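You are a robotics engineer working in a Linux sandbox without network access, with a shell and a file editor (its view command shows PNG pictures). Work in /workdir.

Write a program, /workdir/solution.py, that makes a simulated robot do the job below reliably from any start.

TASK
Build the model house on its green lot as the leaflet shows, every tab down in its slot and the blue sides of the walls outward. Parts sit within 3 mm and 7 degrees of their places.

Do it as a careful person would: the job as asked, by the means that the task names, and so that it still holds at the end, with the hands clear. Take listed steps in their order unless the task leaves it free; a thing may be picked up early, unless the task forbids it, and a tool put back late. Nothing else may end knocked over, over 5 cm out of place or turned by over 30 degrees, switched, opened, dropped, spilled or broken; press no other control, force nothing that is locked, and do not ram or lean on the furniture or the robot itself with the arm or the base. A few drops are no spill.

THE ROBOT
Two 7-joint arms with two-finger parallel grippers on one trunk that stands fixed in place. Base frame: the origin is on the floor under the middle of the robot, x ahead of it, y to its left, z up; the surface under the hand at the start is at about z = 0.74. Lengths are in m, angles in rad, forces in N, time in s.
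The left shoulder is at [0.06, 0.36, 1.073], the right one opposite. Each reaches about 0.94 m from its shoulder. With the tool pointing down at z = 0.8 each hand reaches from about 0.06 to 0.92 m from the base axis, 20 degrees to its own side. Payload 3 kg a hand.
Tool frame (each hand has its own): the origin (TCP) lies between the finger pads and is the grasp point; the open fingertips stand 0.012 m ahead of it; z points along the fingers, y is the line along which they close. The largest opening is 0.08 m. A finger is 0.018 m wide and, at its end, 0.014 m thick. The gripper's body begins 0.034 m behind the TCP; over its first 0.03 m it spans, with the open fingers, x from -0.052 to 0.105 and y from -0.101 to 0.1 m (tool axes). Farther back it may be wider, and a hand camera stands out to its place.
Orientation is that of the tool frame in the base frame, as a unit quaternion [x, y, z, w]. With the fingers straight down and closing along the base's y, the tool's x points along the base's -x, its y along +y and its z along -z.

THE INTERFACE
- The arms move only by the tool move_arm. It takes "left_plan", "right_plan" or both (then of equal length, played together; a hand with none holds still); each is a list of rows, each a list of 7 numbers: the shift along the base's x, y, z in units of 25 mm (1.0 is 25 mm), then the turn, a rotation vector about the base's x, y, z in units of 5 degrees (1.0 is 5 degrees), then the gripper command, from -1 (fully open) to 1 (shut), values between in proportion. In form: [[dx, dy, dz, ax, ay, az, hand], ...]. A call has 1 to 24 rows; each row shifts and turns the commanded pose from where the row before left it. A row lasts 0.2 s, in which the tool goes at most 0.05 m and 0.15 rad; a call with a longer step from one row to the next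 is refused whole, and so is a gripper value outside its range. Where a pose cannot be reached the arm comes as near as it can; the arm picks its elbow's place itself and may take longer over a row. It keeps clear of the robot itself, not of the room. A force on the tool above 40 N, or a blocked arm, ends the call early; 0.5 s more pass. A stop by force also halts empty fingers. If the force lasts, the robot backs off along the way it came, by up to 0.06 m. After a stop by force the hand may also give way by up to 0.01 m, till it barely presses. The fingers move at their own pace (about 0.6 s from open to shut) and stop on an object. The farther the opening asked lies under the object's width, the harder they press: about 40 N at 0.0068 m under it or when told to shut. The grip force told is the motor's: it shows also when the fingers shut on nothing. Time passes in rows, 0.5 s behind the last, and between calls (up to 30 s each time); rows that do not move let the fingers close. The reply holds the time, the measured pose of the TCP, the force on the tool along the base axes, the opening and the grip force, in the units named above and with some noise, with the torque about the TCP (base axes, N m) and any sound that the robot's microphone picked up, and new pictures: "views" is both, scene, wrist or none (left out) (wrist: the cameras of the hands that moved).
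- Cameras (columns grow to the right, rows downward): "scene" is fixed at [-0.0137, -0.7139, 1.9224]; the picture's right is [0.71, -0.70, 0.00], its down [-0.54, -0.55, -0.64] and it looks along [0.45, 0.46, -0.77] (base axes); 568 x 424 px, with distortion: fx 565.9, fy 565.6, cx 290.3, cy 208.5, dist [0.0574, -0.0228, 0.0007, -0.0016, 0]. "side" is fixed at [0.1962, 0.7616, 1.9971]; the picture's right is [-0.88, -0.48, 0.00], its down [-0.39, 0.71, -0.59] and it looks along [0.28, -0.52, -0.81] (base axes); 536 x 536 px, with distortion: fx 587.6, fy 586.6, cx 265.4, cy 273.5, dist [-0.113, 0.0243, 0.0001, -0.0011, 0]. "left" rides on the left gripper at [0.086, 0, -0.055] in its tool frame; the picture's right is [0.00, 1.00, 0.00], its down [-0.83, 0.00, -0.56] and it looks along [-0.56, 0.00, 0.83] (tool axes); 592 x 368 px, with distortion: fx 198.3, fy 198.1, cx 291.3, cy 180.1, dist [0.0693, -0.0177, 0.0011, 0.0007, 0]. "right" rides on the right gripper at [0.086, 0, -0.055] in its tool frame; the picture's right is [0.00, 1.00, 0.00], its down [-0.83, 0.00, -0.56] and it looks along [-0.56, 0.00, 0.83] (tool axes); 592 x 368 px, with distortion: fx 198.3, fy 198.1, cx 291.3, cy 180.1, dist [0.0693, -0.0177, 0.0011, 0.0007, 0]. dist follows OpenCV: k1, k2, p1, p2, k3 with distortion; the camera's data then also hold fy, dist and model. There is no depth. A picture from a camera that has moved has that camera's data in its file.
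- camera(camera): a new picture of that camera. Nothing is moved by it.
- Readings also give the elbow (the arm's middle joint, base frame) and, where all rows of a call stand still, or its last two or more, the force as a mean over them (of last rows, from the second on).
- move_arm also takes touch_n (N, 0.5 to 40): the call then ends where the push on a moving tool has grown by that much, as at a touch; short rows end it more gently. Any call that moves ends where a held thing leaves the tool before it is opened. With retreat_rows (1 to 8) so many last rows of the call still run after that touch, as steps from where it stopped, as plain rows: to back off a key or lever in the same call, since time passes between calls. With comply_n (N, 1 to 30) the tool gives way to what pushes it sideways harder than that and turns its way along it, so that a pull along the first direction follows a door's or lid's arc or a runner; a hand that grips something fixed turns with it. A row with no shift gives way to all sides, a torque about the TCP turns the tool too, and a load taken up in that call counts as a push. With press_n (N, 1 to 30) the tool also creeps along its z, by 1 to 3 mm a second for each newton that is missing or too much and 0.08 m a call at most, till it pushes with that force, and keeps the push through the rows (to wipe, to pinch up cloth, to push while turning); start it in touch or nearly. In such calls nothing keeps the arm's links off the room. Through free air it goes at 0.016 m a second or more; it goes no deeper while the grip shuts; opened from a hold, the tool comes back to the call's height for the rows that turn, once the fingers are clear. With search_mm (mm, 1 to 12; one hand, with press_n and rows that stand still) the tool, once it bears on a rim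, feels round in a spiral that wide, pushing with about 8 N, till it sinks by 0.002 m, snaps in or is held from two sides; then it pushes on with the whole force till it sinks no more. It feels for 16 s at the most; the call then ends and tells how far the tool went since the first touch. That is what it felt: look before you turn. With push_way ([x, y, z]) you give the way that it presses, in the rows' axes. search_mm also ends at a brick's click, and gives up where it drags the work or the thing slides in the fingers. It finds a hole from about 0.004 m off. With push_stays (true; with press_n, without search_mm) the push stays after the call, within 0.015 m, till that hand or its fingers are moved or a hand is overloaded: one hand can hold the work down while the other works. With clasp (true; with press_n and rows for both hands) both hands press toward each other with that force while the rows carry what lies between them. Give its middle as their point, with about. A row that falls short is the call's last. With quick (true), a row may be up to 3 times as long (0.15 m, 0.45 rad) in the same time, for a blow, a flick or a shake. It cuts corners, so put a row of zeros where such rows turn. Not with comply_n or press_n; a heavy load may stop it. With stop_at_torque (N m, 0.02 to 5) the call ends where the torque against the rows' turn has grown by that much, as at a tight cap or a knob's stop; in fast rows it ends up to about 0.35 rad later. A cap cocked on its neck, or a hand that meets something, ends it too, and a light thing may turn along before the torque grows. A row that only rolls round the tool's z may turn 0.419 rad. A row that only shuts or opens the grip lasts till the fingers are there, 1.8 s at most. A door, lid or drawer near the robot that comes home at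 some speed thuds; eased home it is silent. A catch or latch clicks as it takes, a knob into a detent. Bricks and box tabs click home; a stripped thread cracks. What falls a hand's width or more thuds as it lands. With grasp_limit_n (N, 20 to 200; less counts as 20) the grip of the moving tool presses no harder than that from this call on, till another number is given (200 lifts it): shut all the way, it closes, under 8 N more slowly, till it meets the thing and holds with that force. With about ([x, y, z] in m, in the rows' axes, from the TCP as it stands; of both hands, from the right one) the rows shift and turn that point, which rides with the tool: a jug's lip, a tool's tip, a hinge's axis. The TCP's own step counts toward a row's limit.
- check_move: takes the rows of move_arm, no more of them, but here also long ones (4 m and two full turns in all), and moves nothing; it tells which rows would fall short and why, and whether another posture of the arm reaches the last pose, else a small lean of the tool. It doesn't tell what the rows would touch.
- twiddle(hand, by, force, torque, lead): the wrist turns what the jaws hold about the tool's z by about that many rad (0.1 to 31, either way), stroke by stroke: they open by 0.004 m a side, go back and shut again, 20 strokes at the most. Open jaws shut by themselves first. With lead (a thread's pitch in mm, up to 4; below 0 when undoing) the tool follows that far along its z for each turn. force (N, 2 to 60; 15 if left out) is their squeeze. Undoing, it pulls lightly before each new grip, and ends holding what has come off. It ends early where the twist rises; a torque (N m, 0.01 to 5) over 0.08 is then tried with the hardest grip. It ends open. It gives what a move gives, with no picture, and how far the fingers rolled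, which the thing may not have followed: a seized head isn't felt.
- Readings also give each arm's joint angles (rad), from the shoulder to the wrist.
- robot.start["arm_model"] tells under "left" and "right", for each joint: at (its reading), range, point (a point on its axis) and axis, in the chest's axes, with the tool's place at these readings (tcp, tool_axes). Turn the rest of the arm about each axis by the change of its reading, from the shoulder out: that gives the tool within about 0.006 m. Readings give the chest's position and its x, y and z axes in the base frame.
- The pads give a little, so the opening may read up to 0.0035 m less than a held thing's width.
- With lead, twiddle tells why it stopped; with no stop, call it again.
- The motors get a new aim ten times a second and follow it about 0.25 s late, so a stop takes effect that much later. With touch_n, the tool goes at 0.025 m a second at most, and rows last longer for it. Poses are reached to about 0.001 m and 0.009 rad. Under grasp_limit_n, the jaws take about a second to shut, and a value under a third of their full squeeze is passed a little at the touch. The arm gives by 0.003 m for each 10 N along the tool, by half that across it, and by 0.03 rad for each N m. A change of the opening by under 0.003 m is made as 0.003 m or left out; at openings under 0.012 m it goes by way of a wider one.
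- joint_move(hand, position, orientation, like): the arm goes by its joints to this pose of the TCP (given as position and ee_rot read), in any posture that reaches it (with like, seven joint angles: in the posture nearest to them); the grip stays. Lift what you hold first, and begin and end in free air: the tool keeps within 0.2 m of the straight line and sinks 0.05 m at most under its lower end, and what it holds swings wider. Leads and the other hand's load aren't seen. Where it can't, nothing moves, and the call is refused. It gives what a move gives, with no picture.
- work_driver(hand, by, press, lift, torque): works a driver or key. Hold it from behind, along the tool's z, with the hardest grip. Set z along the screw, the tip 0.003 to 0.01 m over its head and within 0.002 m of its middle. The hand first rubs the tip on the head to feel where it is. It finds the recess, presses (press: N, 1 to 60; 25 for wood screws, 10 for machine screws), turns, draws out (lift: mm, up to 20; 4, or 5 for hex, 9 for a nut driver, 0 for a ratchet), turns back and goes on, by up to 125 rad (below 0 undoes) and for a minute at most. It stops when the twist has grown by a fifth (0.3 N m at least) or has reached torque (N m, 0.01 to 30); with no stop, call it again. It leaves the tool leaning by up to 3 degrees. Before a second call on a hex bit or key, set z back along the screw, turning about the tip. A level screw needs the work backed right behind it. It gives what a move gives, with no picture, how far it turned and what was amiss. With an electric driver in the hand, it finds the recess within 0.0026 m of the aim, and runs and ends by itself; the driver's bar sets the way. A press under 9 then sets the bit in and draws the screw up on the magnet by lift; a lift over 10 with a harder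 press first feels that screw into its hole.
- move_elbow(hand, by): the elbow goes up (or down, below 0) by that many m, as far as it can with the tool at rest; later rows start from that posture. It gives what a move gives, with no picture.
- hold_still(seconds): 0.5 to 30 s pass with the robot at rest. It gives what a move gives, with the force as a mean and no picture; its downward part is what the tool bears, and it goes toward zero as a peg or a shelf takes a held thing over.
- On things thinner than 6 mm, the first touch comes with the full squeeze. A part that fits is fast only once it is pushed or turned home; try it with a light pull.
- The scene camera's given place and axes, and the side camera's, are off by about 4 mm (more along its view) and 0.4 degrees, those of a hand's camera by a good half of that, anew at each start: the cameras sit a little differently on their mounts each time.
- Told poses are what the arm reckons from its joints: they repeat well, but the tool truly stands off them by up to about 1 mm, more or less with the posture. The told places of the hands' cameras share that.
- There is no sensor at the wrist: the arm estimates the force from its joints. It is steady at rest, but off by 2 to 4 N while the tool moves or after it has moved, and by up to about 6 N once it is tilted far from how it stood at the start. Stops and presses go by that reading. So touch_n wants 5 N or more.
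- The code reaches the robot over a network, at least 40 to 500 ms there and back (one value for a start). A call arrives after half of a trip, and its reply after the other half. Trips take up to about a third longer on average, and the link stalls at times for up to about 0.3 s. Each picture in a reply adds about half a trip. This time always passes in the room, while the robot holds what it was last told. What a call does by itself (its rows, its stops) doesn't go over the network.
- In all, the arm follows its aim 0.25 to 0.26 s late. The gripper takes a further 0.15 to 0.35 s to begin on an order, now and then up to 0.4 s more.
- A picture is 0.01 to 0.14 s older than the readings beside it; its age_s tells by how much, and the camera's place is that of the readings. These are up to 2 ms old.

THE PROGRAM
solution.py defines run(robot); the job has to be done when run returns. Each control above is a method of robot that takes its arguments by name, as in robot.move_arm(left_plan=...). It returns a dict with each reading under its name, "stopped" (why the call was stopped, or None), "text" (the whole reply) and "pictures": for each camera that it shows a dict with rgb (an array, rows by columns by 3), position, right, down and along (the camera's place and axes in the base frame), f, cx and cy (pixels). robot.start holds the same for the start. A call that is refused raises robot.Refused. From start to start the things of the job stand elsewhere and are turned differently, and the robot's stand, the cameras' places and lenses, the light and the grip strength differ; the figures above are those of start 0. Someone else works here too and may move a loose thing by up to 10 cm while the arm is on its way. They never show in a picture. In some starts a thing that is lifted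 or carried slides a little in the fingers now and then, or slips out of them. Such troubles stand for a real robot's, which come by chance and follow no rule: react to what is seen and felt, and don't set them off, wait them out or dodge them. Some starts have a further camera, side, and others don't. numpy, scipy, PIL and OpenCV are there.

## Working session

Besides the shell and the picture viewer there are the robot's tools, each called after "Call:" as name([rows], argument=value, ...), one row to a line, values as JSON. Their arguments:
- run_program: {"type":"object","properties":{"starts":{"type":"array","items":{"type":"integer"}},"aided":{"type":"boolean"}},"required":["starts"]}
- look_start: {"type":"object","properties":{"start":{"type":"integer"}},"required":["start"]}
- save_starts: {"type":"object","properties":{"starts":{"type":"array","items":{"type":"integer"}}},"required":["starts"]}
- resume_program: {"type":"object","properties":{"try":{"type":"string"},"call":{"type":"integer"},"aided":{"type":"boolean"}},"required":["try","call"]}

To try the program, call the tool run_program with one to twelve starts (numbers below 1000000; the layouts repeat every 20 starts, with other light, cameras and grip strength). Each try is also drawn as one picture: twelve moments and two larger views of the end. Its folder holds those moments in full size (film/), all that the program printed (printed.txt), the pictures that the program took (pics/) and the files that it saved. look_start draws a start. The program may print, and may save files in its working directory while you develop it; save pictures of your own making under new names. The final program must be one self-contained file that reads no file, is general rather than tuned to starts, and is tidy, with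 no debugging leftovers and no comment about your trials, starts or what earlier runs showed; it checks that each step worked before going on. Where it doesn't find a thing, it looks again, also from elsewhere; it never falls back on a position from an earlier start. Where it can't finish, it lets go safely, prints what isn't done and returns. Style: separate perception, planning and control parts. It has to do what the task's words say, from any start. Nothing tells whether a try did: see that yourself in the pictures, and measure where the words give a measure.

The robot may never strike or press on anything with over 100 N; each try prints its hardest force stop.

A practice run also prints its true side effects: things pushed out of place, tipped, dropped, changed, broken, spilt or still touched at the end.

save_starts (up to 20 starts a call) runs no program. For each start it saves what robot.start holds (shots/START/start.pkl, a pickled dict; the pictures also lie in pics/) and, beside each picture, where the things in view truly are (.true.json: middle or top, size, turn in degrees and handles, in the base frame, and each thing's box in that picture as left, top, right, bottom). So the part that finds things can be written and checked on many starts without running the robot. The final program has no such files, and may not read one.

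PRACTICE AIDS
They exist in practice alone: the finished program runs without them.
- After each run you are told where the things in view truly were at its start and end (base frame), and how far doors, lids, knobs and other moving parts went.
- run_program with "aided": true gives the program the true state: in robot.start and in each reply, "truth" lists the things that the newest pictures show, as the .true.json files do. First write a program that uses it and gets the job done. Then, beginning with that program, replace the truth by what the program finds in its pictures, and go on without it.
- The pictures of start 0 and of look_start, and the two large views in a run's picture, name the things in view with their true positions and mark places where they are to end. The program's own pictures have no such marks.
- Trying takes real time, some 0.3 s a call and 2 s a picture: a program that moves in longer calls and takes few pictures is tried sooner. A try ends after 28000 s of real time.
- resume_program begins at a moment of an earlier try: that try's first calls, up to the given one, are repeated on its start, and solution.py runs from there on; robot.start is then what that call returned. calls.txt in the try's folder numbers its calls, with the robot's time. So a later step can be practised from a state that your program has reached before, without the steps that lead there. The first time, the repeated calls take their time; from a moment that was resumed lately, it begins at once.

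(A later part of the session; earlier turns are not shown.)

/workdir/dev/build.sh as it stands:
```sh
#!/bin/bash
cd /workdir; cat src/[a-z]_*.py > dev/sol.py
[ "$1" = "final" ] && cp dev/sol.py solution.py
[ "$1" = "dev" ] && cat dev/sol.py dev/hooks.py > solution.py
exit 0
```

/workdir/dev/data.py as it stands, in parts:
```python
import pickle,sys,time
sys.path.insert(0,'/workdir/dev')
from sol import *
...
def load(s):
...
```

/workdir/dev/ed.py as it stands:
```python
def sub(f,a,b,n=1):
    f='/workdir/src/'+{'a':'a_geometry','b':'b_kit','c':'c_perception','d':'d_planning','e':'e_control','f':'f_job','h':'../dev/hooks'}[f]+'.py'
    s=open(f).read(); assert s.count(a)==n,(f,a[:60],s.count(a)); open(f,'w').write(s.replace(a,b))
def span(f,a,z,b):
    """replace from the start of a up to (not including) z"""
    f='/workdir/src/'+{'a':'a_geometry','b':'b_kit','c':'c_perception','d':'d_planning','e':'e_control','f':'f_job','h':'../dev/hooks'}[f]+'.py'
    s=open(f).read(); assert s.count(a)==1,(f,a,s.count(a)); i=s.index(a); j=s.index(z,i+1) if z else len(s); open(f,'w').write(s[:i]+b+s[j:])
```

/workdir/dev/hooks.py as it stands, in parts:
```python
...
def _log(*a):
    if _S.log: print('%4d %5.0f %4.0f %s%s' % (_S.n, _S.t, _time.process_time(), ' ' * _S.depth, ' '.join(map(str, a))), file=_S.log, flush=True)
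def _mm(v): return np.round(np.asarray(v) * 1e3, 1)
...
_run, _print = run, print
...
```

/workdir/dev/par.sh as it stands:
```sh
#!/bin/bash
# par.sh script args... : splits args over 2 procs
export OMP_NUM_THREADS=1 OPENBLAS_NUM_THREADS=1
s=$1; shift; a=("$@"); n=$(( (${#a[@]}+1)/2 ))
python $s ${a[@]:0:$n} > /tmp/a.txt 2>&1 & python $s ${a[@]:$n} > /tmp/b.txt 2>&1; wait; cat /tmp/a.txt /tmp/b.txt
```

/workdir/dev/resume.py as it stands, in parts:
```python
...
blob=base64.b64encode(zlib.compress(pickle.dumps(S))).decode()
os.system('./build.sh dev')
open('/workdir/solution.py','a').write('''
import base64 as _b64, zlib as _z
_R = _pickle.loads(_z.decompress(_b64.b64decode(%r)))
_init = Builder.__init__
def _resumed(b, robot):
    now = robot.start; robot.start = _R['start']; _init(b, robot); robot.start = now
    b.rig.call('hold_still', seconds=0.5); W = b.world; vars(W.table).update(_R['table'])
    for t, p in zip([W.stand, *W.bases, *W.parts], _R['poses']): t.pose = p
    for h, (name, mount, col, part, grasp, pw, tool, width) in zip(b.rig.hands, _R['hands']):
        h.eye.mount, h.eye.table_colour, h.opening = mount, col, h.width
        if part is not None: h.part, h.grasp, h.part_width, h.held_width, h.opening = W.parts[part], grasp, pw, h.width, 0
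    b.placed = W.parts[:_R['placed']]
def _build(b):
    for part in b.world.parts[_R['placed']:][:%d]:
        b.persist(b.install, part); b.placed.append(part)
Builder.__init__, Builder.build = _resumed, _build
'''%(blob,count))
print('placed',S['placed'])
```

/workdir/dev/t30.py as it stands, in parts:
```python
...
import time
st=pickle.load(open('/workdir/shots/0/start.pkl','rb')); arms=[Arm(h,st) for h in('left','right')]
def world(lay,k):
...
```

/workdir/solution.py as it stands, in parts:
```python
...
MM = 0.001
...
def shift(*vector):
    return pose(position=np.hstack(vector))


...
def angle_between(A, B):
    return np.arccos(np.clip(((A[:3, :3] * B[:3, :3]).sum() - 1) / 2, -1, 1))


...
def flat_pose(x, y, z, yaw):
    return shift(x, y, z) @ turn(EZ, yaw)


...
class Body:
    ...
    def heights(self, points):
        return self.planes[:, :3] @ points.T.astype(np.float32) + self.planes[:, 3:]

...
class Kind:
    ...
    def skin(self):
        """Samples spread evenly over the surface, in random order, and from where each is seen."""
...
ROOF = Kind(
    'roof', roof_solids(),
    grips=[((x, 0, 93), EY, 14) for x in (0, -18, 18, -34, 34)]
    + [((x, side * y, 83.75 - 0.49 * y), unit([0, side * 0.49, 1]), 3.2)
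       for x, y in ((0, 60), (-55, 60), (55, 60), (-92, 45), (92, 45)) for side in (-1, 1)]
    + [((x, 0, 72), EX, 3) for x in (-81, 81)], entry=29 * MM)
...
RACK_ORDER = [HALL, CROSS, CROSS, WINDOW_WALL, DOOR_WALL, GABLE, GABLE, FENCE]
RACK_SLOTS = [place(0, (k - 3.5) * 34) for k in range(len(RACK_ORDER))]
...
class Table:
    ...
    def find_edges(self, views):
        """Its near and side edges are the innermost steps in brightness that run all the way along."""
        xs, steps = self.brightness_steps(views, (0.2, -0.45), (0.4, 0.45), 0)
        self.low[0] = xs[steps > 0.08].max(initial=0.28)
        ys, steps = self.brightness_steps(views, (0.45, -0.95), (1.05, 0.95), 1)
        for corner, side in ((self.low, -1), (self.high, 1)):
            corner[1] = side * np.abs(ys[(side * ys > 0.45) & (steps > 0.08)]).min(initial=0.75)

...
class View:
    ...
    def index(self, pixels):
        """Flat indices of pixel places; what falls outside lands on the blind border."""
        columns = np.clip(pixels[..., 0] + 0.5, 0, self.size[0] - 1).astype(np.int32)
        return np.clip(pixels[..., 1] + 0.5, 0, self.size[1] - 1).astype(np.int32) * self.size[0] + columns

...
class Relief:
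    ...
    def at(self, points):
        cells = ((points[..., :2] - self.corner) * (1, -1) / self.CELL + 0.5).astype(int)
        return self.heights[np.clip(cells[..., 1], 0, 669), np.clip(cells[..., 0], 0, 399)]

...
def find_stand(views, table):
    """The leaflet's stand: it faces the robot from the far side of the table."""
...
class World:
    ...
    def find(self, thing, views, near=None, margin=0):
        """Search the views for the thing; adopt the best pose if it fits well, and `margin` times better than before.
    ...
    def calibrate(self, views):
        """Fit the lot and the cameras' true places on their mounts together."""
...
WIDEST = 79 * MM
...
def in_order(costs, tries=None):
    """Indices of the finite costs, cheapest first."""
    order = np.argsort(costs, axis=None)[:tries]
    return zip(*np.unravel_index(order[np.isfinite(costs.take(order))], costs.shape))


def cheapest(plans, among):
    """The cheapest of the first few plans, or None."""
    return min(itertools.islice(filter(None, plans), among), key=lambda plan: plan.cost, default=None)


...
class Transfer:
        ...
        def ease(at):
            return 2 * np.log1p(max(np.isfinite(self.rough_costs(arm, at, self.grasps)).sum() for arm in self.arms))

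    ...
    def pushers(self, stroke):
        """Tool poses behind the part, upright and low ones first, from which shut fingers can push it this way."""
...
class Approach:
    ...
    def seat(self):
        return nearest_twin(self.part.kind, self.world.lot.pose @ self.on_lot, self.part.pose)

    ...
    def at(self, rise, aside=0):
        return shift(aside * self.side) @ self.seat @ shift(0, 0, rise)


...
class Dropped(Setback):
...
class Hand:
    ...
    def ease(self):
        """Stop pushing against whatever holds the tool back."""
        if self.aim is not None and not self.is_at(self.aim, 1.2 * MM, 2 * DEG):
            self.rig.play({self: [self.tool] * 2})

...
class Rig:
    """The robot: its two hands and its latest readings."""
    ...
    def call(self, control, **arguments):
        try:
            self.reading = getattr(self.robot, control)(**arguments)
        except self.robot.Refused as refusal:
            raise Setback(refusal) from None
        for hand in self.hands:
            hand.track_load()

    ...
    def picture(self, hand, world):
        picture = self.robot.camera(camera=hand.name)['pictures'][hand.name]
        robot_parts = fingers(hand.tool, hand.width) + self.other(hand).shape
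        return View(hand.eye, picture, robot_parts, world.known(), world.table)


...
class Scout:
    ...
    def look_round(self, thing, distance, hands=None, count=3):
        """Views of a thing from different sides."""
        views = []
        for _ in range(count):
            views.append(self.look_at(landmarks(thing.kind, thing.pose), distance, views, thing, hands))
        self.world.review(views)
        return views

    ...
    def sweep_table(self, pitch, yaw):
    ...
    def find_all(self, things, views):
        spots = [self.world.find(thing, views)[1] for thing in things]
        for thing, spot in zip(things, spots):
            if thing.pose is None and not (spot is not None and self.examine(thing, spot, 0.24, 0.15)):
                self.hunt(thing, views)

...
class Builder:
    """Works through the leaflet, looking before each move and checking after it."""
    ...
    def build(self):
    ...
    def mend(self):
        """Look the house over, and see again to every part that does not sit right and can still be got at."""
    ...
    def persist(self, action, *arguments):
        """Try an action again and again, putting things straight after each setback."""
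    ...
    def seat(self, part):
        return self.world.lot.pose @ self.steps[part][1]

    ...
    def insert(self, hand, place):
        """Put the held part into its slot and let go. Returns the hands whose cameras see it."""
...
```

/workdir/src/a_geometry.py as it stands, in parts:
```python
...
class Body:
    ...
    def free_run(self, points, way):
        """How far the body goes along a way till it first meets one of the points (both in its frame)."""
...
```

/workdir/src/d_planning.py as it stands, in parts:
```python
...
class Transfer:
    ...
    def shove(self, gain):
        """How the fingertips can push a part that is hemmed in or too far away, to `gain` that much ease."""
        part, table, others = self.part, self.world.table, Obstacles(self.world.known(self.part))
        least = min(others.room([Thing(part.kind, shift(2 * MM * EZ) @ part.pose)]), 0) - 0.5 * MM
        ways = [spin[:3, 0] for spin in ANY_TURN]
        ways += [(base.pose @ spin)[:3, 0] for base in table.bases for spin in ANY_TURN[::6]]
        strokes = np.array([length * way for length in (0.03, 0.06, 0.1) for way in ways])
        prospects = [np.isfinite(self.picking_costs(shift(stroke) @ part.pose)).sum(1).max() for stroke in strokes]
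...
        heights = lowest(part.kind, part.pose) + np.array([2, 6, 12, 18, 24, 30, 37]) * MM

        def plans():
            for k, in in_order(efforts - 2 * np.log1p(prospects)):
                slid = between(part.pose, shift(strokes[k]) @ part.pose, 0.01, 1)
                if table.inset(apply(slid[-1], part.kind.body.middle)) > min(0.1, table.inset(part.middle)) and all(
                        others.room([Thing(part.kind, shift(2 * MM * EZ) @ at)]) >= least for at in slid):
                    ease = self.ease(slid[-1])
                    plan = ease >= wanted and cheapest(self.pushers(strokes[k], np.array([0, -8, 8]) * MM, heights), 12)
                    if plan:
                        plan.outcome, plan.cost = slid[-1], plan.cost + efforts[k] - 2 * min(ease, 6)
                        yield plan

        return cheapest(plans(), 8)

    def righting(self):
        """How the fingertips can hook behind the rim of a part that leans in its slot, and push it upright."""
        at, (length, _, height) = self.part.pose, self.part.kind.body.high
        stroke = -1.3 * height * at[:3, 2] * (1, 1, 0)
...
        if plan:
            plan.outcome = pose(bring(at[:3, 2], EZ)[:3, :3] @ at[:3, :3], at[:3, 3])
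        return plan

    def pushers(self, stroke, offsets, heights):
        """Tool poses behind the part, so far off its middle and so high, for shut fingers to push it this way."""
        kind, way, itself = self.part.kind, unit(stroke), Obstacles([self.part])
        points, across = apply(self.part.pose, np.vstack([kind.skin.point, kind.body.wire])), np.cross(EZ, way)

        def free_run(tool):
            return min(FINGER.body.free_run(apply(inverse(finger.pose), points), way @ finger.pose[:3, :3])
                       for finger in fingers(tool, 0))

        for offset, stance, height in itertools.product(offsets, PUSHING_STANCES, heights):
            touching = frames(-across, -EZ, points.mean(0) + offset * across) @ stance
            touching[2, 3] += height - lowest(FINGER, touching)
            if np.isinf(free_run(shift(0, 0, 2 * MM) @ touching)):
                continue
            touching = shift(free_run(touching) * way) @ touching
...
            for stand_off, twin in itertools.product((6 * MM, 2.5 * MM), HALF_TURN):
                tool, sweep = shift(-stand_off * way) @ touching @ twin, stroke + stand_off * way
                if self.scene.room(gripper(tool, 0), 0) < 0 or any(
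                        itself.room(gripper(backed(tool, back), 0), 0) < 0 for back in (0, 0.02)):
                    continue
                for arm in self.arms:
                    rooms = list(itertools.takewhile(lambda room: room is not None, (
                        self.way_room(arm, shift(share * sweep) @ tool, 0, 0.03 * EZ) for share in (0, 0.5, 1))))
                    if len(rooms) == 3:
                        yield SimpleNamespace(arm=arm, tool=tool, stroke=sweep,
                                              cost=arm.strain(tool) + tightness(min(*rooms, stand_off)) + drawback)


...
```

```bash
cd /workdir/dev; cat > /tmp/e3.py <<'EOF'
import sys; sys.path.insert(0,'/workdir/dev')
from ed import *
sub('d','''            drawback = 60 * abs(offset) + 20 * (height - heights.min()) + 0.6 * angle_between(stance, np.eye(4))
''','''            drawback = (0.5 * abs(offset) / offsets.max() + 20 * (height - heights.min())
                        + 0.6 * angle_between(stance, np.eye(4)) + np.isinf(free_run(shift(0, 0, 4 * MM) @ touching)))
''')
sub('d','''        plan = np.linalg.norm(stroke) > 4 * MM and cheapest(self.pushers(
            stroke, np.array([0, -0.6, 0.6, -1, 1]) * (length + 5 * MM), at[2, 3] + np.arange(height, 0, -2 * MM)), 60)
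''','''        offsets, heights = np.linspace(-1, 1, 5) * (length + 5 * MM), at[2, 3] + np.arange(height / 2, height, 1.5 * MM)
        plan = np.linalg.norm(stroke) > 4 * MM and cheapest(self.pushers(stroke, offsets, heights), 300)
''')
sub('d','''plan.cost + 10 * np.linalg.norm(strokes[k]) - 2 * ease''','''plan.cost + efforts[k] - 2 * min(ease, 6)''')
sub('d','''in_order(10 * np.linalg.norm(strokes, axis=1) - 2 * np.log1p(prospects)):''','''in_order(efforts - 2 * np.log1p(prospects)):''')
sub('d','''        wanted = self.ease(part.pose) + gain
''','''        wanted, efforts = self.ease(part.pose) + gain, 20 * np.linalg.norm(strokes, axis=1)
''')
EOF
python /tmp/e3.py; ./build.sh; timeout 570 ./par.sh t60.py slot:0:14 flat:0:14 lean:0:11 lean:16:32 | grep -v " take [0-9]*s\| squeeze [0-9]*s"
cat > resurvey.py <<'EOF'
"""resurvey.py PLACED [count]: a solution.py that surveys afresh with that many parts taken as placed, then goes on"""
import sys,os
n=int(sys.argv[1]); count=int(sys.argv[2]) if len(sys.argv)>2 else 15
os.system('./build.sh dev')
import pickle,base64,zlib
first={k:v for k,v in pickle.load(open('/workdir/shots/0/start.pkl','rb')).items() if k not in('pictures','truth','text')}
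open('/workdir/solution.py','a').write('''
import base64 as _b64, zlib as _z
_FIRST = _pickle.loads(_z.decompress(_b64.b64decode(%r)))
_init = Builder.__init__
def _resumed(b, robot):
    now = robot.start; robot.start = dict(_FIRST, **{k: now[k] for k in ('chest position', 'chest axes')}); _init(b, robot); robot.start = now
    b.rig.call('hold_still', seconds=0.5)
def _build(b):
    W, S, N = b.world, b.scout, %d
    views = S.sweep_table(28, 0); W.table.find_edges(views); W.stand.pose = find_stand(views, W.table)
    W.lot.pose = flat_pose(*_LOT)
    for p in W.parts[:N]: p.pose = b.seat(p)
    W.find(W.lot, views, (W.lot.middle, 0.03)); W.calibrate(views)
    W.rack.pose = flat_pose(*_RACK)
    for p, k in zip(W.parts[:7] + W.parts[14:], range(8)):
        if W.parts.index(p) > N: p.pose = W.rack.pose @ RACK_SLOTS[k]
    S.find_all([W.rack, W.strip], views)
    S.find_all(sorted((p for p in W.parts[N:] if p.pose is None), key=lambda p: -p.kind.skin.area), views)
    W.calibrate(views + [v for h in b.rig.hands for v in S.look_round(W.lot, 0.22, [h])])
    for p in W.parts[:N]: p.pose = b.seat(p)
    b.placed = W.parts[:N]
    for part in W.parts[N:][:%d]:
        b.persist(b.install, part); b.placed.append(part)
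Builder.__init__, Builder.build = _resumed, _build
_LOT, _RACK = %s
'''%(base64.b64encode(zlib.compress(pickle.dumps(first))).decode(),n,count,sys.argv[3]))
EOF
python resurvey.py 5 2 "(.692,-.043,.7614,-93*DEG),(.6735,.2935,.756,8*DEG)"; tail -3 ../solution.py | cut -c1-200
```

```text
slot 1 cross wall 14 shove19(t20 [-27.  14.  57.] c3.1)>take 9s
slot 2 cross wall 14 shove19(t40 [-0. 14. 58.] c2.4)>take 11s
slot 5 gable 14 shove28(t40 [-60.  14.  64.] c2.6)>take 8s
slot 9 cross wall 14 shove19(t40 [-0. 14. 58.] c1.6)>take 10s
slot 10 cross wall 14 shove19(t40 [-0. 14. 58.] c2.1)>take 8s
slot 11 window wall 14 shove20(t40 [-0. 14. 61.] c2.0)>take 9s
slot 13 gable 14 shove28(t40 [-60.  14.  64.] c2.4)>take 9s
flat 3 window wall 90 shove106(t30 [104.   3.  20.] c-7.8)>take 16s
flat 9 cross wall 90 shove106(t0 [ 63.  -1. -15.] c-7.6)>take 12s
flat 10 cross wall 90 shove106(t30 [ 58.   3. -18.] c-7.5)>take 13s
flat 13 gable 90 shove62(t0 [57. -1. 74.] c-4.2)>take 12s
lean 1 cross wall 35 shove106(t20 [67. -9. 33.] c-6.5)>take 20s
lean 8 hall wall 31 shove66(t20 [105.   3.  39.] c-5.2)>take 24s
lean 9 cross wall 24 shove106(t0 [80.  1. 11.] c-8.6)>take 23s
lean 10 cross wall 18 shove106(t0 [76.  4. 24.] c-6.1)>take 32s
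lean 17 cross wall 27 shove106(t0 [81.  6. 14.] c-6.6)>take 12s
lean 18 cross wall 30 shove106(t0 [69. -0. 33.] c-6.3)>take 13s
lean 25 cross wall 35 shove106(t0 [64. -5. 32.] c-9.0)>take 23s
lean 26 cross wall 39 shove106(t0 [68. -5. 25.] c-6.9)>take 10s
lean 27 window wall 34 shove66(t0 [99. -3. 33.] c-7.0)>take 31s
lean 30 gable 58 shove106(t0 [72. -2. 41.] c-2.9)>take 13s
        b.persist(b.install, part); b.placed.append(part)
Builder.__init__, Builder.build = _resumed, _build
_LOT, _RACK = (.692,-.043,.7614,-93*DEG),(.6735,.2935,.756,8*DEG)
```

Call:
resume_program(try="021_start208", call=383)

```text
start 208: the program ran to its end; ended at 1131 s after 102 calls; force stops 0; side effects: none; picture: runs/022_start208/film.png
truly, at the start (base frame, m): model lot middle [0.692, -0.043, 0.751], turned -93.0 degrees; notched hall wall middle [0.691, 0.176, 0.778], turned 8.0 degrees; cross wall middle [0.686, 0.21, 0.778], turned 8.0 degrees; cross wall middle [0.681, 0.243, 0.778], turned 8.0 degrees; window wall middle [0.676, 0.277, 0.779], turned 8.0 degrees; door wall middle [0.671, 0.311, 0.779], turned 8.0 degrees; gable wall middle [0.666, 0.344, 0.793], turned 8.0 degrees; gable wall middle [0.661, 0.378, 0.793], turned 8.0 degrees; picket fence middle [0.656, 0.411, 0.764], turned 8.0 degrees; model chimney middle [0.686, -0.243, 0.804], turned -90.0 degrees; model porch middle [0.558, -0.27, 0.766], turned -105.0 degrees; model cypress middle [0.911, -0.27, 0.754], turned 106.0 degrees; model cypress middle [0.541, -0.096, 0.753], turned -128.0 degrees; model cherry tree middle [0.539, -0.506, 0.774], turned 174.0 degrees; model yard sign middle [0.528, -0.364, 0.768], turned 83.0 degrees; model roof middle [0.818, -0.344, 0.764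], turned -85.0 degrees
truly, at the end (base frame, m): model lot middle [0.692, -0.043, 0.751], turned -93.0 degrees; notched hall wall middle [0.722, -0.034, 0.783], turned -93.0 degrees; cross wall middle [0.724, -0.002, 0.783], turned 177.0 degrees; cross wall middle [0.721, -0.066, 0.783], turned 177.0 degrees; window wall middle [0.774, -0.037, 0.785], turned 88.0 degrees; door wall middle [0.67, -0.032, 0.785], turned -93.0 degrees; gable wall middle [0.726, 0.053, 0.798], turned 177.0 degrees; gable wall middle [0.719, -0.121, 0.798], turned -3.0 degrees; picket fence middle [0.656, 0.411, 0.764], turned 8.0 degrees; model chimney middle [0.686, -0.243, 0.804], turned -90.0 degrees; model porch middle [0.558, -0.27, 0.766], turned -105.0 degrees; model cypress middle [0.911, -0.27, 0.754], turned 106.0 degrees; model cypress middle [0.541, -0.096, 0.753], turned -128.0 degrees; model cherry tree middle [0.539, -0.506, 0.774], turned 174.0 degrees; model yard sign middle [0.528, -0.364, 0.768], turned 83.0 degrees; model roof middle [0.818, -0.344, 0.764], turned -85.0 degrees
setback: there was no room to take the gable
not done: porch, chimney, roof, cherry tree, cypress, cypress, sign, fence
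calls 102 sim 1131 cpu 42
```

```bash
cd /workdir; sed -n '/install gable/,$p' runs/022_start208/log.txt | head -32 | cut -c1-170; cd dev; python resurvey.py 14 1 "(.566,.073,.7614,12*DEG),(.6935,.414,.756,21*DEG)"
```

```text
  31   955   21 install gable
  31   955   21  locate gable
  37   972   22   raise_elbow left 0.08->0.02
  38   972   22   search gable v2 c2.7 e0.93 n3627 ok at [664. 353. 793.] z[-3. 23. 97.] 
  38   972   22  take gable
  38   972   24   pick NONE
  38   972   28   pick NONE
  38   972   28  dislodge gable
  38   972   28   take gable 0.002
  38   972   28    pick NONE
  38   972   32    pick NONE
  38   972   32   shove gable
  41   990   34    confirm True c2.5 e0.94 n3234 ok [-0.2  0.5  0. ] [-0.1  0.   0.2] 
  42   996   34    feel left - left [ 0.8 -0.1  0.6] [0. 0. 0.] F[3.6 1.4 0.8] w0.0
  43   999   34    feel left - left [-0.2  0.1  0.4] [0. 0. 0.] F[ 0.   3.9 -1.3] w0.0
  44  1001   34 SAY setback: there was no room to take the gable
  44  1001   34 recover Setback('there was no room to take the gable')
  44  1001   34 install gable
  44  1001   34  locate gable
  50  1012   35   search gable v2 c2.8 e0.86 n7633 ok at [667. 335. 792.] z[  3. -22.  98.] 
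  50  1012   35  take gable
  50  1012   36   pick left tilt13 g[ 0.  0. 75.] o22
  50  1012   36   pick_up gable
  54  1022   36    confirm True c2.9 e0.94 n1486 ok [-0.1  0.4  0.1] [0.1 0.  0. ] 
  55  1026   36    feel left - left [-0.6  0.1 -0.2] [ 0.  -0.  -0.1] F[0.3 0.4 0.9] w22.0
  56  1028   36    feel left - left [-0.8  0.3 -1. ] [ 0.  -0.  -0.1] F[-0.9  0.1  1.6] w22.0
  57  1030   36    take w5.4 F[ 0.2 -0.1  1.6]
  58  1032   36    feel left - left [-0.1  0.3  0.1] [ 0.  -0.   0.1] F[-0.4  1.8 -2.7] w5.6
  58  1032   36  place left tilt0 k0 c0.1
  58  1032   36  insert left
  61  1045   36   post_observer d(tool) [-58. 265. 198.]
  63  1045   37   fit_in_hand c2.8 e0.86 n4125 ok in tool [1.3 0.  0.3] [-0.   0.4 -0.1] 
```

Call:
resume_program(try="021_start200", call=604)

```text
start 200: the program ran to its end; ended at 1423 s after 80 calls; force stops 0; side effects: none; picture: runs/023_start200/film.png
truly, at the start (base frame, m): model lot middle [0.566, 0.073, 0.751], turned 12.0 degrees; notched hall wall middle [0.737, 0.303, 0.778], turned 21.0 degrees; cross wall middle [0.724, 0.335, 0.778], turned 21.0 degrees; cross wall middle [0.712, 0.366, 0.778], turned 21.0 degrees; window wall middle [0.7, 0.398, 0.779], turned 21.0 degrees; door wall middle [0.687, 0.43, 0.779], turned 21.0 degrees; gable wall middle [0.675, 0.461, 0.793], turned 21.0 degrees; gable wall middle [0.663, 0.493, 0.793], turned 21.0 degrees; picket fence middle [0.65, 0.525, 0.764], turned 21.0 degrees; model chimney middle [0.565, -0.16, 0.804], turned -90.0 degrees; model porch middle [0.75, -0.354, 0.766], turned 148.0 degrees; model cypress middle [0.515, -0.456, 0.753], turned -166.0 degrees; model cypress middle [0.651, -0.486, 0.753], turned 153.0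 degrees; model cherry tree middle [0.412, -0.135, 0.774], turned -26.0 degrees; model yard sign middle [0.711, -0.412, 0.768], turned 180.0 degrees; model roof middle [0.731, -0.217, 0.764], turned 6.0 degrees
truly, at the end (base frame, m): model lot middle [0.566, 0.073, 0.751], turned 12.0 degrees; notched hall wall middle [0.55, 0.1, 0.783], turned 12.0 degrees; cross wall middle [0.519, 0.094, 0.783], turned -79.0 degrees; cross wall middle [0.581, 0.107, 0.783], turned -78.0 degrees; window wall middle [0.54, 0.151, 0.785], turned -168.0 degrees; door wall middle [0.56, 0.05, 0.785], turned 12.0 degrees; gable wall middle [0.465, 0.083, 0.798], turned -78.0 degrees; gable wall middle [0.635, 0.118, 0.798], turned 102.0 degrees; picket fence middle [0.613, -0.009, 0.769], turned -169.0 degrees; model chimney middle [0.648, 0.121, 0.809], turned -168.0 degrees; model porch middle [0.529, 0.027, 0.78], turned -169.0 degrees; model cypress middle [0.436, 0.069, 0.801], turned 112.0 degrees; model cypress middle [0.426, 0.116, 0.801], turned 128.0 degrees; model cherry tree middle [0.696, 0.038, 0.787], turned 127.0 degrees; model yard sign middle [0.472, -0.019, 0.781], turned 12.0 degrees; model roof middle [0.55, 0.1, 0.836], turned 12.0 degrees
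the house is built
calls 80 sim 1423 cpu 29
```

```bash
cd /workdir/dev; cat > stress.py <<'EOF'
"""stress.py RATE [parts]: a practice solution.py that lets parts go on their way, to exercise the recovery"""
import sys,os
os.system('./build.sh dev')
open('/workdir/solution.py','a').write('''
_DUE, _play, _RATE, _WHICH = {}, Rig.play, %s, %s
def _dropping(rig, paths, **guards):
    for hand, path in paths.items():
        if hand.part and not guards and len(path) > 3 and hand.part in _DUE and hand.opening == 0:
            _DUE[hand.part] -= len(path)
            if _DUE[hand.part] <= 0:
                cut = max(len(path) + _DUE.pop(hand.part), 1); _play(rig, {hand: path[:cut]})
                part, hand.part, hand.opening = hand.part, None, min(hand.width + 14 * MM, WIDEST)
                _log('LET GO', part.kind.name, _mm(part.middle).round())
                _play(rig, {hand: [hand.origin]}); hand.opening = 0; _play(rig, {hand: [hand.origin]})
                raise Dropped(part)
    return _play(rig, paths, **guards)
Rig.play = _dropping
def _build(b):
    rng = np.random.default_rng(int(abs(np.sum(b.rig.reading['left_joint angles']) + np.sum(b.rig.reading['right_position'])) * 1e6) + %d)
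    for k, p in enumerate(b.steps):
        if rng.random() < _RATE and k in _WHICH: _DUE[p] = int(rng.integers(1, 5) if rng.random() < .4 else rng.integers(5, 24))
    b.persist(b.scout.survey)
    for part in b.steps:
        try:
            if part.kind is ROOF: b.mend()
            b.persist(b.install, part); b.placed.append(part)
        except Impasse as e:
            _print('GAVE UP', part.kind.name, e); _log('GAVE UP', part.kind.name)
            if part.kind in RACK_ORDER: return
    b.mend()
Builder.build = _build
print = lambda *a, **k: _print(*a, **k) if 'file' in k else (_log('SAY', *a), a[0] != 'setback:' and _print(*a))
'''%(sys.argv[1],sys.argv[2] if len(sys.argv)>2 else 'range(15)',int(sys.argv[3]) if len(sys.argv)>3 else 0))
EOF
python stress.py 0.6; cd ..; python -c "import solution"
```

```text
(no output)
```

Call:
run_program(starts=[300,301,303,304,305,306,307,308,309,310], aided=true)

```text
start 300: the program ran to its end; ended at 1118 s after 496 calls; force stops 0; side effects: none; picture: runs/024_start300/film.png
truly, at the start (base frame, m): model lot middle [0.566, 0.073, 0.751], turned 12.0 degrees; notched hall wall middle [0.737, 0.303, 0.778], turned 21.0 degrees; cross wall middle [0.724, 0.335, 0.778], turned 21.0 degrees; cross wall middle [0.712, 0.366, 0.778], turned 21.0 degrees; window wall middle [0.7, 0.398, 0.779], turned 21.0 degrees; door wall middle [0.687, 0.43, 0.779], turned 21.0 degrees; gable wall middle [0.675, 0.461, 0.793], turned 21.0 degrees; gable wall middle [0.663, 0.493, 0.793], turned 21.0 degrees; picket fence middle [0.65, 0.525, 0.764], turned 21.0 degrees; model chimney middle [0.565, -0.16, 0.804], turned -90.0 degrees; model porch middle [0.75, -0.354, 0.766], turned 148.0 degrees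; model cypress middle [0.515, -0.456, 0.753], turned -166.0 degrees; model cypress middle [0.651, -0.486, 0.753], turned 153.0 degrees; model cherry tree middle [0.412, -0.135, 0.774], turned -26.0 degrees; model yard sign middle [0.711, -0.412, 0.768], turned 180.0 degrees; model roof middle [0.731, -0.217, 0.764], turned 6.0 degrees
truly, at the end (base frame, m): model lot middle [0.566, 0.073, 0.751], turned 12.0 degrees; notched hall wall middle [0.55, 0.1, 0.783], turned 12.0 degrees; cross wall middle [0.518, 0.094, 0.783], turned -78.0 degrees; cross wall middle [0.581, 0.107, 0.783], turned -78.0 degrees; window wall middle [0.54, 0.151, 0.785], turned -168.0 degrees; door wall middle [0.561, 0.05, 0.785], turned 12.0 degrees; gable wall middle [0.465, 0.083, 0.798], turned -78.0 degrees; gable wall middle [0.453, 0.297, 0.743], turned 31.0 degrees; picket fence middle [0.65, 0.525, 0.764], turned 21.0 degrees; model chimney middle [0.565, -0.216, 0.765], turned -89.0 degrees; model porch middle [0.75, -0.354, 0.766], turned 148.0 degrees; model cypress middle [0.515, -0.456, 0.753], turned -166.0 degrees; model cypress middle [0.651, -0.486, 0.753], turned 153.0 degrees; model cherry tree middle [0.412, -0.135, 0.774], turned -26.0 degrees; model yard sign middle [0.711, -0.412, 0.768], turned 180.0 degrees; model roof middle [0.731, -0.217, 0.764], turned 6.0 degrees
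GAVE UP gable the fingers did not close on the gable
not done: gable, porch, chimney, roof, cherry tree, cypress, cypress, sign, fence
calls 496 sim 1118 cpu 84

start 301: the program ran to its end; ended at 1956 s after 965 calls; force stops 0; side effects: none; picture: runs/024_start301/film.png
truly, at the start (base frame, m): model lot middle [0.676, 0.004, 0.751], turned -81.0 degrees; notched hall wall middle [0.612, 0.215, 0.778], turned -6.0 degrees; cross wall middle [0.615, 0.249, 0.778], turned -6.0 degrees; cross wall middle [0.619, 0.283, 0.778], turned -6.0 degrees; window wall middle [0.622, 0.317, 0.779], turned -6.0 degrees; door wall middle [0.626, 0.35, 0.779], turned -6.0 degrees; gable wall middle [0.629, 0.384, 0.793], turned -6.0 degrees; gable wall middle [0.633, 0.418, 0.793], turned -6.0 degrees; picket fence middle [0.636, 0.452, 0.764], turned -6.0 degrees; model chimney middle [0.588, -0.211, 0.804], turned -94.0 degrees; model porch middle [0.792, -0.51, 0.766], turned -103.0 degrees; model cypress middle [0.468, -0.096, 0.753], turned -25.0 degrees; model cypress middle [0.655, -0.281, 0.753], turned 121.0 degrees; model cherry tree middle [0.471, -0.261, 0.774], turned -151.0 degrees; model yard sign middle [0.49, -0.453, 0.768], turned -26.0 degrees; model roof middle [0.765, -0.298, 0.764], turned -106.0 degrees
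truly, at the end (base frame, m): model lot middle [0.679, 0.005, 0.751], turned -81.0 degrees; cross wall middle [0.702, 0.051, 0.783], turned 9.0 degrees; cross wall middle [0.712, -0.012, 0.783], turned 9.0 degrees; window wall middle [0.758, 0.028, 0.785], turned 99.0 degrees; door wall middle [0.656, 0.012, 0.785], turned -81.0 degrees; gable wall middle [0.694, 0.106, 0.798], turned -171.0 degrees; gable wall middle [0.72, -0.066, 0.798], turned 9.0 degrees; picket fence middle [0.595, -0.038, 0.769], turned -81.0 degrees; model chimney middle [0.722, -0.08, 0.817], turned -81.0 degrees; model porch middle [0.635, 0.044, 0.78], turned 99.0 degrees; model cypress middle [0.681, 0.135, 0.801], turned -21.0 degrees; model cypress middle [0.729, 0.142, 0.801], turned -109.0 degrees; model cherry tree middle [0.638, -0.122, 0.787], turned -128.0 degrees; model yard sign middle [0.591, 0.104, 0.781], turned -81.0 degrees; model roof middle [0.707, 0.019, 0.836], turned -81.0 degrees; garden parts block middle [0.58, -0.336, 0.748], turned -94.0 degrees
the house is built
calls 965 sim 1956 cpu 180

start 303: the program ran to its end; ended at 2248 s after 1056 calls; force stops 0; side effects: none; picture: runs/024_start303/film.png
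truly, at the start (base frame, m): model lot middle [0.558, 0.047, 0.751], turned 152.0 degrees; notched hall wall middle [0.72, 0.277, 0.778], turned 18.0 degrees; cross wall middle [0.709, 0.309, 0.778], turned 18.0 degrees; cross wall middle [0.699, 0.341, 0.778], turned 18.0 degrees; window wall middle [0.688, 0.373, 0.779], turned 18.0 degrees; door wall middle [0.677, 0.406, 0.779], turned 18.0 degrees; gable wall middle [0.667, 0.438, 0.793], turned 18.0 degrees; gable wall middle [0.656, 0.47, 0.793], turned 18.0 degrees; picket fence middle [0.646, 0.503, 0.764], turned 18.0 degrees; model chimney middle [0.665, -0.16, 0.804], turned -90.0 degrees; model porch middle [0.79, -0.086, 0.766], turned -15.0 degrees; model cypress middle [0.605, -0.343, 0.753], turned 28.0 degrees; model cypress middle [0.585, -0.278, 0.753], turned -100.0 degrees; model cherry tree middle [0.549, -0.165, 0.774], turned 122.0 degrees; model yard sign middle [0.789, -0.14, 0.768], turned 111.0 degrees; model roof middle [0.837, -0.311, 0.764], turned 88.0 degrees
truly, at the end (base frame, m): model lot middle [0.559, 0.048, 0.751], turned 152.0 degrees; notched hall wall middle [0.554, 0.017, 0.783], turned -28.0 degrees; cross wall middle [0.582, 0.002, 0.783], turned 62.0 degrees; cross wall middle [0.526, 0.032, 0.783], turned -118.0 degrees; window wall middle [0.529, -0.029, 0.785], turned -28.0 degrees; door wall middle [0.578, 0.063, 0.785], turned 152.0 degrees; gable wall middle [0.631, -0.024, 0.798], turned 62.0 degrees; gable wall middle [0.477, 0.058, 0.798], turned -118.0 degrees; picket fence middle [0.575, 0.141, 0.769], turned -28.0 degrees; model chimney middle [0.465, 0.064, 0.809], turned 151.0 degrees; model porch middle [0.617, 0.06, 0.78], turned -28.0 degrees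; model cypress middle [0.661, -0.032, 0.801], turned -104.0 degrees; model cypress middle [0.639, -0.074, 0.801], turned 152.0 degrees; model cherry tree middle [0.482, 0.158, 0.787], turned 146.0 degrees; model yard sign middle [0.691, 0.059, 0.781], turned 151.0 degrees; model roof middle [0.555, 0.017, 0.836], turned 152.0 degrees
the house is built
calls 1056 sim 2248 cpu 215

start 304: the program ran to its end; ended at 1687 s after 824 calls; force stops 0; side effects: none; picture: runs/024_start304/film.png
truly, at the start (base frame, m): model lot middle [0.622, 0.037, 0.751], turned -176.0 degrees; notched hall wall middle [0.547, 0.268, 0.778], turned 8.0 degrees; cross wall middle [0.542, 0.301, 0.778], turned 8.0 degrees; cross wall middle [0.538, 0.335, 0.778], turned 8.0 degrees; window wall middle [0.533, 0.369, 0.779], turned 8.0 degrees; door wall middle [0.528, 0.402, 0.779], turned 8.0 degrees; gable wall middle [0.523, 0.436, 0.793], turned 8.0 degrees; gable wall middle [0.518, 0.47, 0.793], turned 8.0 degrees; model chimney middle [0.574, -0.145, 0.804], turned -89.0 degrees; model porch middle [0.757, -0.114, 0.766], turned 163.0 degrees; model cypress middle [0.617, -0.508, 0.753], turned 136.0 degrees; model cypress middle [0.479, -0.253, 0.753], turned 75.0 degrees; model cherry tree middle [0.396, -0.487, 0.774], turned 61.0 degrees; model yard sign middle [0.402, -0.372, 0.768], turned 39.0 degrees; model roof middle [0.778, -0.3, 0.764], turned 76.0 degrees; garden parts block middle [0.575, -0.27, 0.748], turned -89.0 degrees
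truly, at the end (base frame, m): model lot middle [0.622, 0.037, 0.751], turned -176.0 degrees; notched hall wall middle [0.634, 0.008, 0.783], turned 4.0 degrees; cross wall middle [0.666, 0.01, 0.783], turned -86.0 degrees; cross wall middle [0.602, 0.006, 0.783], turned -86.0 degrees; window wall middle [0.638, -0.044, 0.785], turned 4.0 degrees; door wall middle [0.631, 0.06, 0.785], turned -176.0 degrees; gable wall middle [0.721, 0.014, 0.798], turned 94.0 degrees; gable wall middle [0.548, 0.002, 0.798], turned -86.0 degrees; picket fence middle [0.586, 0.125, 0.769], turned -176.0 degrees; model chimney middle [0.534, 0.001, 0.809], turned -176.0 degrees; model porch middle [0.664, 0.078, 0.78], turned -176.0 degrees; model cypress middle [0.755, -0.024, 0.801], turned -60.0 degrees; model cypress middle [0.752, 0.024, 0.801], turned 0.0 degrees; model cherry tree middle [0.498, 0.088, 0.787], turned -172.0 degrees; model yard sign middle [0.728, 0.117, 0.781], turned -176.0 degrees; model roof middle [0.634, 0.008, 0.836], turned -176.0 degrees
the house is built
calls 824 sim 1687 cpu 173

start 305: the program ran to its end; ended at 1961 s after 854 calls; force stops 0; side effects: none; picture: runs/024_start305/film.png
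truly, at the start (base frame, m): model lot middle [0.683, 0.022, 0.751], turned 169.0 degrees; notched hall wall middle [0.771, 0.275, 0.778], turned 3.0 degrees; cross wall middle [0.769, 0.308, 0.778], turned 3.0 degrees; cross wall middle [0.767, 0.342, 0.778], turned 3.0 degrees; window wall middle [0.766, 0.376, 0.779], turned 3.0 degrees; door wall middle [0.764, 0.41, 0.779], turned 3.0 degrees; gable wall middle [0.762, 0.444, 0.793], turned 3.0 degrees; gable wall middle [0.76, 0.478, 0.793], turned 3.0 degrees; picket fence middle [0.759, 0.512, 0.764], turned 3.0 degrees; model chimney middle [0.639, -0.156, 0.804], turned -86.0 degrees; model porch middle [0.572, -0.348, 0.766], turned -27.0 degrees; model cypress middle [0.585, -0.431, 0.754], turned -70.0 degrees; model cypress middle [0.598, -0.284, 0.753], turned -12.0 degrees; model cherry tree middle [0.825, -0.455, 0.774], turned 72.0 degrees; model yard sign middle [0.662, -0.5, 0.768], turned 58.0 degrees; model roof middle [0.852, -0.28, 0.764], turned -161.0 degrees
truly, at the end (base frame, m): model lot middle [0.683, 0.022, 0.751], turned 169.0 degrees; notched hall wall middle [0.687, -0.01, 0.783], turned -11.0 degrees; cross wall middle [0.719, -0.016, 0.783], turned -101.0 degrees; cross wall middle [0.656, -0.004, 0.783], turned -101.0 degrees; window wall middle [0.677, -0.061, 0.785], turned -11.0 degrees; door wall middle [0.697, 0.041, 0.785], turned 169.0 degrees; gable wall middle [0.773, -0.027, 0.798], turned 79.0 degrees; gable wall middle [0.602, 0.008, 0.798], turned -101.0 degrees; picket fence middle [0.671, 0.116, 0.769], turned -11.0 degrees; model chimney middle [0.588, 0.01, 0.809], turned 169.0 degrees; model porch middle [0.735, 0.05, 0.78], turned 169.0 degrees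; model cypress middle [0.804, -0.025, 0.801], turned 90.0 degrees; model cypress middle [0.795, -0.072, 0.801], turned 21.0 degrees; model cherry tree middle [0.577, 0.104, 0.787], turned -152.0 degrees; model yard sign middle [0.806, 0.071, 0.781], turned 168.0 degrees; model roof middle [0.687, -0.01, 0.836], turned 169.0 degrees
the house is built
calls 854 sim 1960 cpu 171

start 306: the program ran to its end; ended at 1682 s after 782 calls; force stops 0; side effects: none; picture: runs/024_start306/film.png
truly, at the start (base frame, m): model lot middle [0.69, -0.1, 0.751], turned -90.0 degrees; notched hall wall middle [0.641, 0.108, 0.778], turned -11.0 degrees; cross wall middle [0.648, 0.141, 0.778], turned -11.0 degrees; cross wall middle [0.654, 0.174, 0.778], turned -11.0 degrees; window wall middle [0.661, 0.208, 0.779], turned -11.0 degrees; door wall middle [0.667, 0.241, 0.779], turned -11.0 degrees; gable wall middle [0.674, 0.274, 0.793], turned -11.0 degrees; gable wall middle [0.681, 0.308, 0.793], turned -11.0 degrees; picket fence middle [0.687, 0.341, 0.764], turned -11.0 degrees; model chimney middle [0.615, -0.31, 0.804], turned -90.0 degrees; model porch middle [0.489, -0.487, 0.766], turned 144.0 degrees; model cypress middle [0.849, -0.196, 0.753], turned 63.0 degrees; model cypress middle [0.549, -0.324, 0.753], turned -1.0 degrees; model cherry tree middle [0.514, -0.607, 0.774], turned -94.0 degrees; model yard sign middle [0.654, -0.45, 0.768], turned 90.0 degrees; model roof middle [0.78, -0.433, 0.764], turned -110.0 degrees
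truly, at the end (base frame, m): model lot middle [0.69, -0.1, 0.751], turned -90.0 degrees; notched hall wall middle [0.72, -0.09, 0.783], turned -90.0 degrees; cross wall middle [0.72, -0.058, 0.783], turned 180.0 degrees; cross wall middle [0.72, -0.122, 0.783], turned 180.0 degrees; window wall middle [0.772, -0.09, 0.785], turned 90.0 degrees; door wall middle [0.668, -0.09, 0.785], turned -90.0 degrees; gable wall middle [0.72, -0.003, 0.798], turned -180.0 degrees; gable wall middle [0.72, -0.177, 0.798], turned 0.0 degrees; picket fence middle [0.6, -0.13, 0.769], turned -90.0 degrees; model chimney middle [0.72, -0.191, 0.809], turned -90.0 degrees; model porch middle [0.652, -0.055, 0.78], turned 90.0 degrees; model cypress middle [0.712, 0.027, 0.801], turned 161.0 degrees; model cypress middle [0.76, 0.027, 0.801], turned -126.0 degrees; model cherry tree middle [0.63, -0.22, 0.787], turned -71.0 degrees; model yard sign middle [0.618, 0.011, 0.781], turned -90.0 degrees; model roof middle [0.72, -0.091, 0.836], turned -90.0 degrees
the house is built
calls 782 sim 1682 cpu 163

start 307: the program ran to its end; ended at 1537 s after 771 calls; force stops 0; side effects: none; picture: runs/024_start307/film.png
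truly, at the start (base frame, m): model lot middle [0.624, 0.121, 0.751], turned -177.0 degrees; notched hall wall middle [0.605, 0.316, 0.778], turned -18.0 degrees; cross wall middle [0.616, 0.349, 0.778], turned -18.0 degrees; cross wall middle [0.626, 0.381, 0.778], turned -18.0 degrees; window wall middle [0.637, 0.413, 0.779], turned -18.0 degrees; door wall middle [0.647, 0.446, 0.779], turned -18.0 degrees; gable wall middle [0.658, 0.478, 0.793], turned -18.0 degrees; gable wall middle [0.668, 0.51, 0.793], turned -18.0 degrees; picket fence middle [0.679, 0.543, 0.764], turned -18.0 degrees; model chimney middle [0.615, -0.11, 0.804], turned -90.0 degrees; model porch middle [0.585, -0.047, 0.766], turned 82.0 degrees; model cypress middle [0.736, -0.376, 0.753], turned -127.0 degrees; model cypress middle [0.676, -0.061, 0.753], turned 157.0 degrees; model cherry tree middle [0.649, -0.493, 0.774], turned 55.0 degrees; model yard sign middle [0.515, -0.203, 0.768], turned -157.0 degrees; model roof middle [0.757, -0.215, 0.764], turned -112.0 degrees
truly, at the end (base frame, m): model lot middle [0.624, 0.121, 0.751], turned -177.0 degrees; notched hall wall middle [0.636, 0.092, 0.783], turned 3.0 degrees; cross wall middle [0.668, 0.094, 0.783], turned -87.0 degrees; cross wall middle [0.604, 0.09, 0.783], turned -87.0 degrees; window wall middle [0.638, 0.04, 0.785], turned 3.0 degrees; door wall middle [0.633, 0.144, 0.785], turned -177.0 degrees; gable wall middle [0.722, 0.096, 0.798], turned 93.0 degrees; gable wall middle [0.548, 0.088, 0.798], turned -87.0 degrees; picket fence middle [0.59, 0.21, 0.769], turned 3.0 degrees; model chimney middle [0.535, 0.087, 0.809], turned 3.0 degrees; model porch middle [0.667, 0.162, 0.78], turned 3.0 degrees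; model cypress middle [0.753, 0.105, 0.801], turned 119.0 degrees; model cypress middle [0.755, 0.058, 0.801], turned 74.0 degrees; model cherry tree middle [0.501, 0.176, 0.787], turned 40.0 degrees; model yard sign middle [0.731, 0.199, 0.781], turned -177.0 degrees; model roof middle [0.635, 0.092, 0.836], turned -177.0 degrees
the house is built
calls 771 sim 1537 cpu 135

start 308: the program ran to its end; ended at 1599 s after 758 calls; force stops 0; side effects: none; picture: runs/024_start308/film.png
truly, at the start (base frame, m): model lot middle [0.692, -0.043, 0.751], turned -93.0 degrees; notched hall wall middle [0.691, 0.176, 0.778], turned 8.0 degrees; cross wall middle [0.686, 0.21, 0.778], turned 8.0 degrees; cross wall middle [0.681, 0.243, 0.778], turned 8.0 degrees; window wall middle [0.676, 0.277, 0.779], turned 8.0 degrees; door wall middle [0.671, 0.311, 0.779], turned 8.0 degrees; gable wall middle [0.666, 0.344, 0.793], turned 8.0 degrees; gable wall middle [0.661, 0.378, 0.793], turned 8.0 degrees; picket fence middle [0.656, 0.411, 0.764], turned 8.0 degrees; model chimney middle [0.686, -0.243, 0.804], turned -90.0 degrees; model porch middle [0.558, -0.27, 0.766], turned -105.0 degrees; model cypress middle [0.911, -0.27, 0.754], turned 106.0 degrees; model cypress middle [0.541, -0.096, 0.753], turned -128.0 degrees; model cherry tree middle [0.539, -0.506, 0.774], turned 174.0 degrees; model yard sign middle [0.528, -0.364, 0.768], turned 83.0 degrees; model roof middle [0.818, -0.344, 0.764], turned -85.0 degrees
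truly, at the end (base frame, m): model lot middle [0.692, -0.043, 0.751], turned -93.0 degrees; notched hall wall middle [0.722, -0.034, 0.783], turned -93.0 degrees; cross wall middle [0.724, -0.002, 0.783], turned 178.0 degrees; cross wall middle [0.721, -0.066, 0.783], turned 177.0 degrees; window wall middle [0.774, -0.037, 0.785], turned 88.0 degrees; door wall middle [0.671, -0.032, 0.785], turned -93.0 degrees; gable wall middle [0.719, -0.121, 0.798], turned -3.0 degrees; gable wall middle [0.727, 0.053, 0.798], turned 177.0 degrees; picket fence middle [0.601, -0.069, 0.769], turned -93.0 degrees; model chimney middle [0.718, -0.135, 0.809], turned -93.0 degrees; model porch middle [0.656, 0.004, 0.78], turned -93.0 degrees; model cypress middle [0.768, 0.082, 0.801], turned 8.0 degrees; model cypress middle [0.72, 0.084, 0.801], turned -9.0 degrees; model cherry tree middle [0.627, -0.16, 0.787], turned -130.0 degrees; model yard sign middle [0.625, 0.072, 0.781], turned -93.0 degrees; model roof middle [0.723, -0.035, 0.836], turned -93.0 degrees
the house is built
calls 758 sim 1599 cpu 144

start 309: the program ran to its end; ended at 1769 s after 779 calls; force stops 0; side effects: none; picture: runs/024_start309/film.png
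truly, at the start (base frame, m): model lot middle [0.656, -0.012, 0.751], turned 176.0 degrees; notched hall wall middle [0.826, 0.194, 0.778], turned 11.0 degrees; cross wall middle [0.819, 0.227, 0.778], turned 11.0 degrees; cross wall middle [0.813, 0.261, 0.778], turned 11.0 degrees; window wall middle [0.806, 0.294, 0.779], turned 11.0 degrees; door wall middle [0.8, 0.328, 0.779], turned 11.0 degrees; gable wall middle [0.793, 0.361, 0.793], turned 11.0 degrees; gable wall middle [0.787, 0.394, 0.793], turned 11.0 degrees; picket fence middle [0.78, 0.428, 0.764], turned 11.0 degrees; model chimney middle [0.675, -0.279, 0.804], turned -91.0 degrees; model porch middle [0.786, -0.287, 0.766], turned -46.0 degrees; model cypress middle [0.667, -0.592, 0.753], turned -129.0 degrees; model cypress middle [0.632, -0.232, 0.753], turned -27.0 degrees; model cherry tree middle [0.761, -0.218, 0.774], turned 17.0 degrees; model yard sign middle [0.514, -0.527, 0.768], turned -83.0 degrees; model roof middle [0.863, -0.419, 0.764], turned 169.0 degrees
truly, at the end (base frame, m): model lot middle [0.656, -0.012, 0.751], turned 176.0 degrees; notched hall wall middle [0.664, -0.043, 0.783], turned 176.0 degrees; cross wall middle [0.696, -0.045, 0.783], turned -94.0 degrees; cross wall middle [0.632, -0.041, 0.783], turned -94.0 degrees; window wall middle [0.661, -0.095, 0.785], turned -4.0 degrees; door wall middle [0.667, 0.009, 0.785], turned 177.0 degrees; gable wall middle [0.751, -0.049, 0.798], turned 87.0 degrees; gable wall middle [0.577, -0.038, 0.798], turned -93.0 degrees; picket fence middle [0.632, 0.079, 0.769], turned -4.0 degrees; model chimney middle [0.564, -0.037, 0.809], turned 176.0 degrees; model porch middle [0.703, 0.023, 0.78], turned -3.0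 degrees; model cypress middle [0.782, -0.042, 0.801], turned 161.0 degrees; model cypress middle [0.78, -0.09, 0.801], turned -46.0 degrees; model cherry tree middle [0.54, 0.055, 0.787], turned -9.0 degrees; model yard sign middle [0.772, 0.053, 0.781], turned 177.0 degrees; model roof middle [0.664, -0.043, 0.836], turned 176.0 degrees
the house is built
calls 779 sim 1768 cpu 136

start 310: the program ran to its end; ended at 2514 s after 991 calls; force stops 0; side effects: none; picture: runs/024_start310/film.png
truly, at the start (base frame, m): model lot middle [0.598, -0.028, 0.751], turned 1.0 degrees; notched hall wall middle [0.68, 0.179, 0.778], turned 20.0 degrees; cross wall middle [0.669, 0.21, 0.778], turned 20.0 degrees; cross wall middle [0.657, 0.242, 0.778], turned 20.0 degrees; window wall middle [0.645, 0.274, 0.779], turned 20.0 degrees; door wall middle [0.633, 0.306, 0.779], turned 20.0 degrees; gable wall middle [0.622, 0.338, 0.793], turned 20.0 degrees; gable wall middle [0.61, 0.37, 0.793], turned 20.0 degrees; picket fence middle [0.598, 0.402, 0.764], turned 20.0 degrees; model chimney middle [0.565, -0.21, 0.804], turned -90.0 degrees; model porch middle [0.402, -0.378, 0.766], turned 70.0 degrees; model cypress middle [0.595, -0.525, 0.753], turned 166.0 degrees; model cypress middle [0.501, -0.311, 0.756], turned -96.0 degrees; model cherry tree middle [0.427, -0.223, 0.774], turned 57.0 degrees; model yard sign middle [0.446, -0.426, 0.768], turned -179.0 degrees; model roof middle [0.869, -0.372, 0.764], turned -118.0 degrees
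truly, at the end (base frame, m): model lot middle [0.598, -0.028, 0.751], turned 1.0 degrees; notched hall wall middle [0.588, 0.002, 0.783], turned 1.0 degrees; cross wall middle [0.556, 0.001, 0.783], turned -89.0 degrees; cross wall middle [0.62, 0.002, 0.783], turned -89.0 degrees; window wall middle [0.587, 0.054, 0.785], turned -179.0 degrees; door wall middle [0.589, -0.05, 0.785], turned 1.0 degrees; gable wall middle [0.675, 0.004, 0.799], turned 91.0 degrees; gable wall middle [0.501, 0.0, 0.798], turned -89.0 degrees; picket fence middle [0.63, -0.117, 0.769], turned -179.0 degrees; model chimney middle [0.688, 0.004, 0.809], turned -179.0 degrees; model porch middle [0.554, -0.067, 0.78], turned -179.0 degrees; model cypress middle [0.469, 0.04, 0.801], turned 22.0 degrees; model cypress middle [0.47, -0.009, 0.801], turned 0.0 degrees; model cherry tree middle [0.72, -0.086, 0.787], turned 98.0 degrees; model yard sign middle [0.489, -0.102, 0.781], turned 1.0 degrees; model roof middle [0.589, 0.002, 0.836], turned 1.0 degrees
the house is built
calls 991 sim 2514 cpu 325
```

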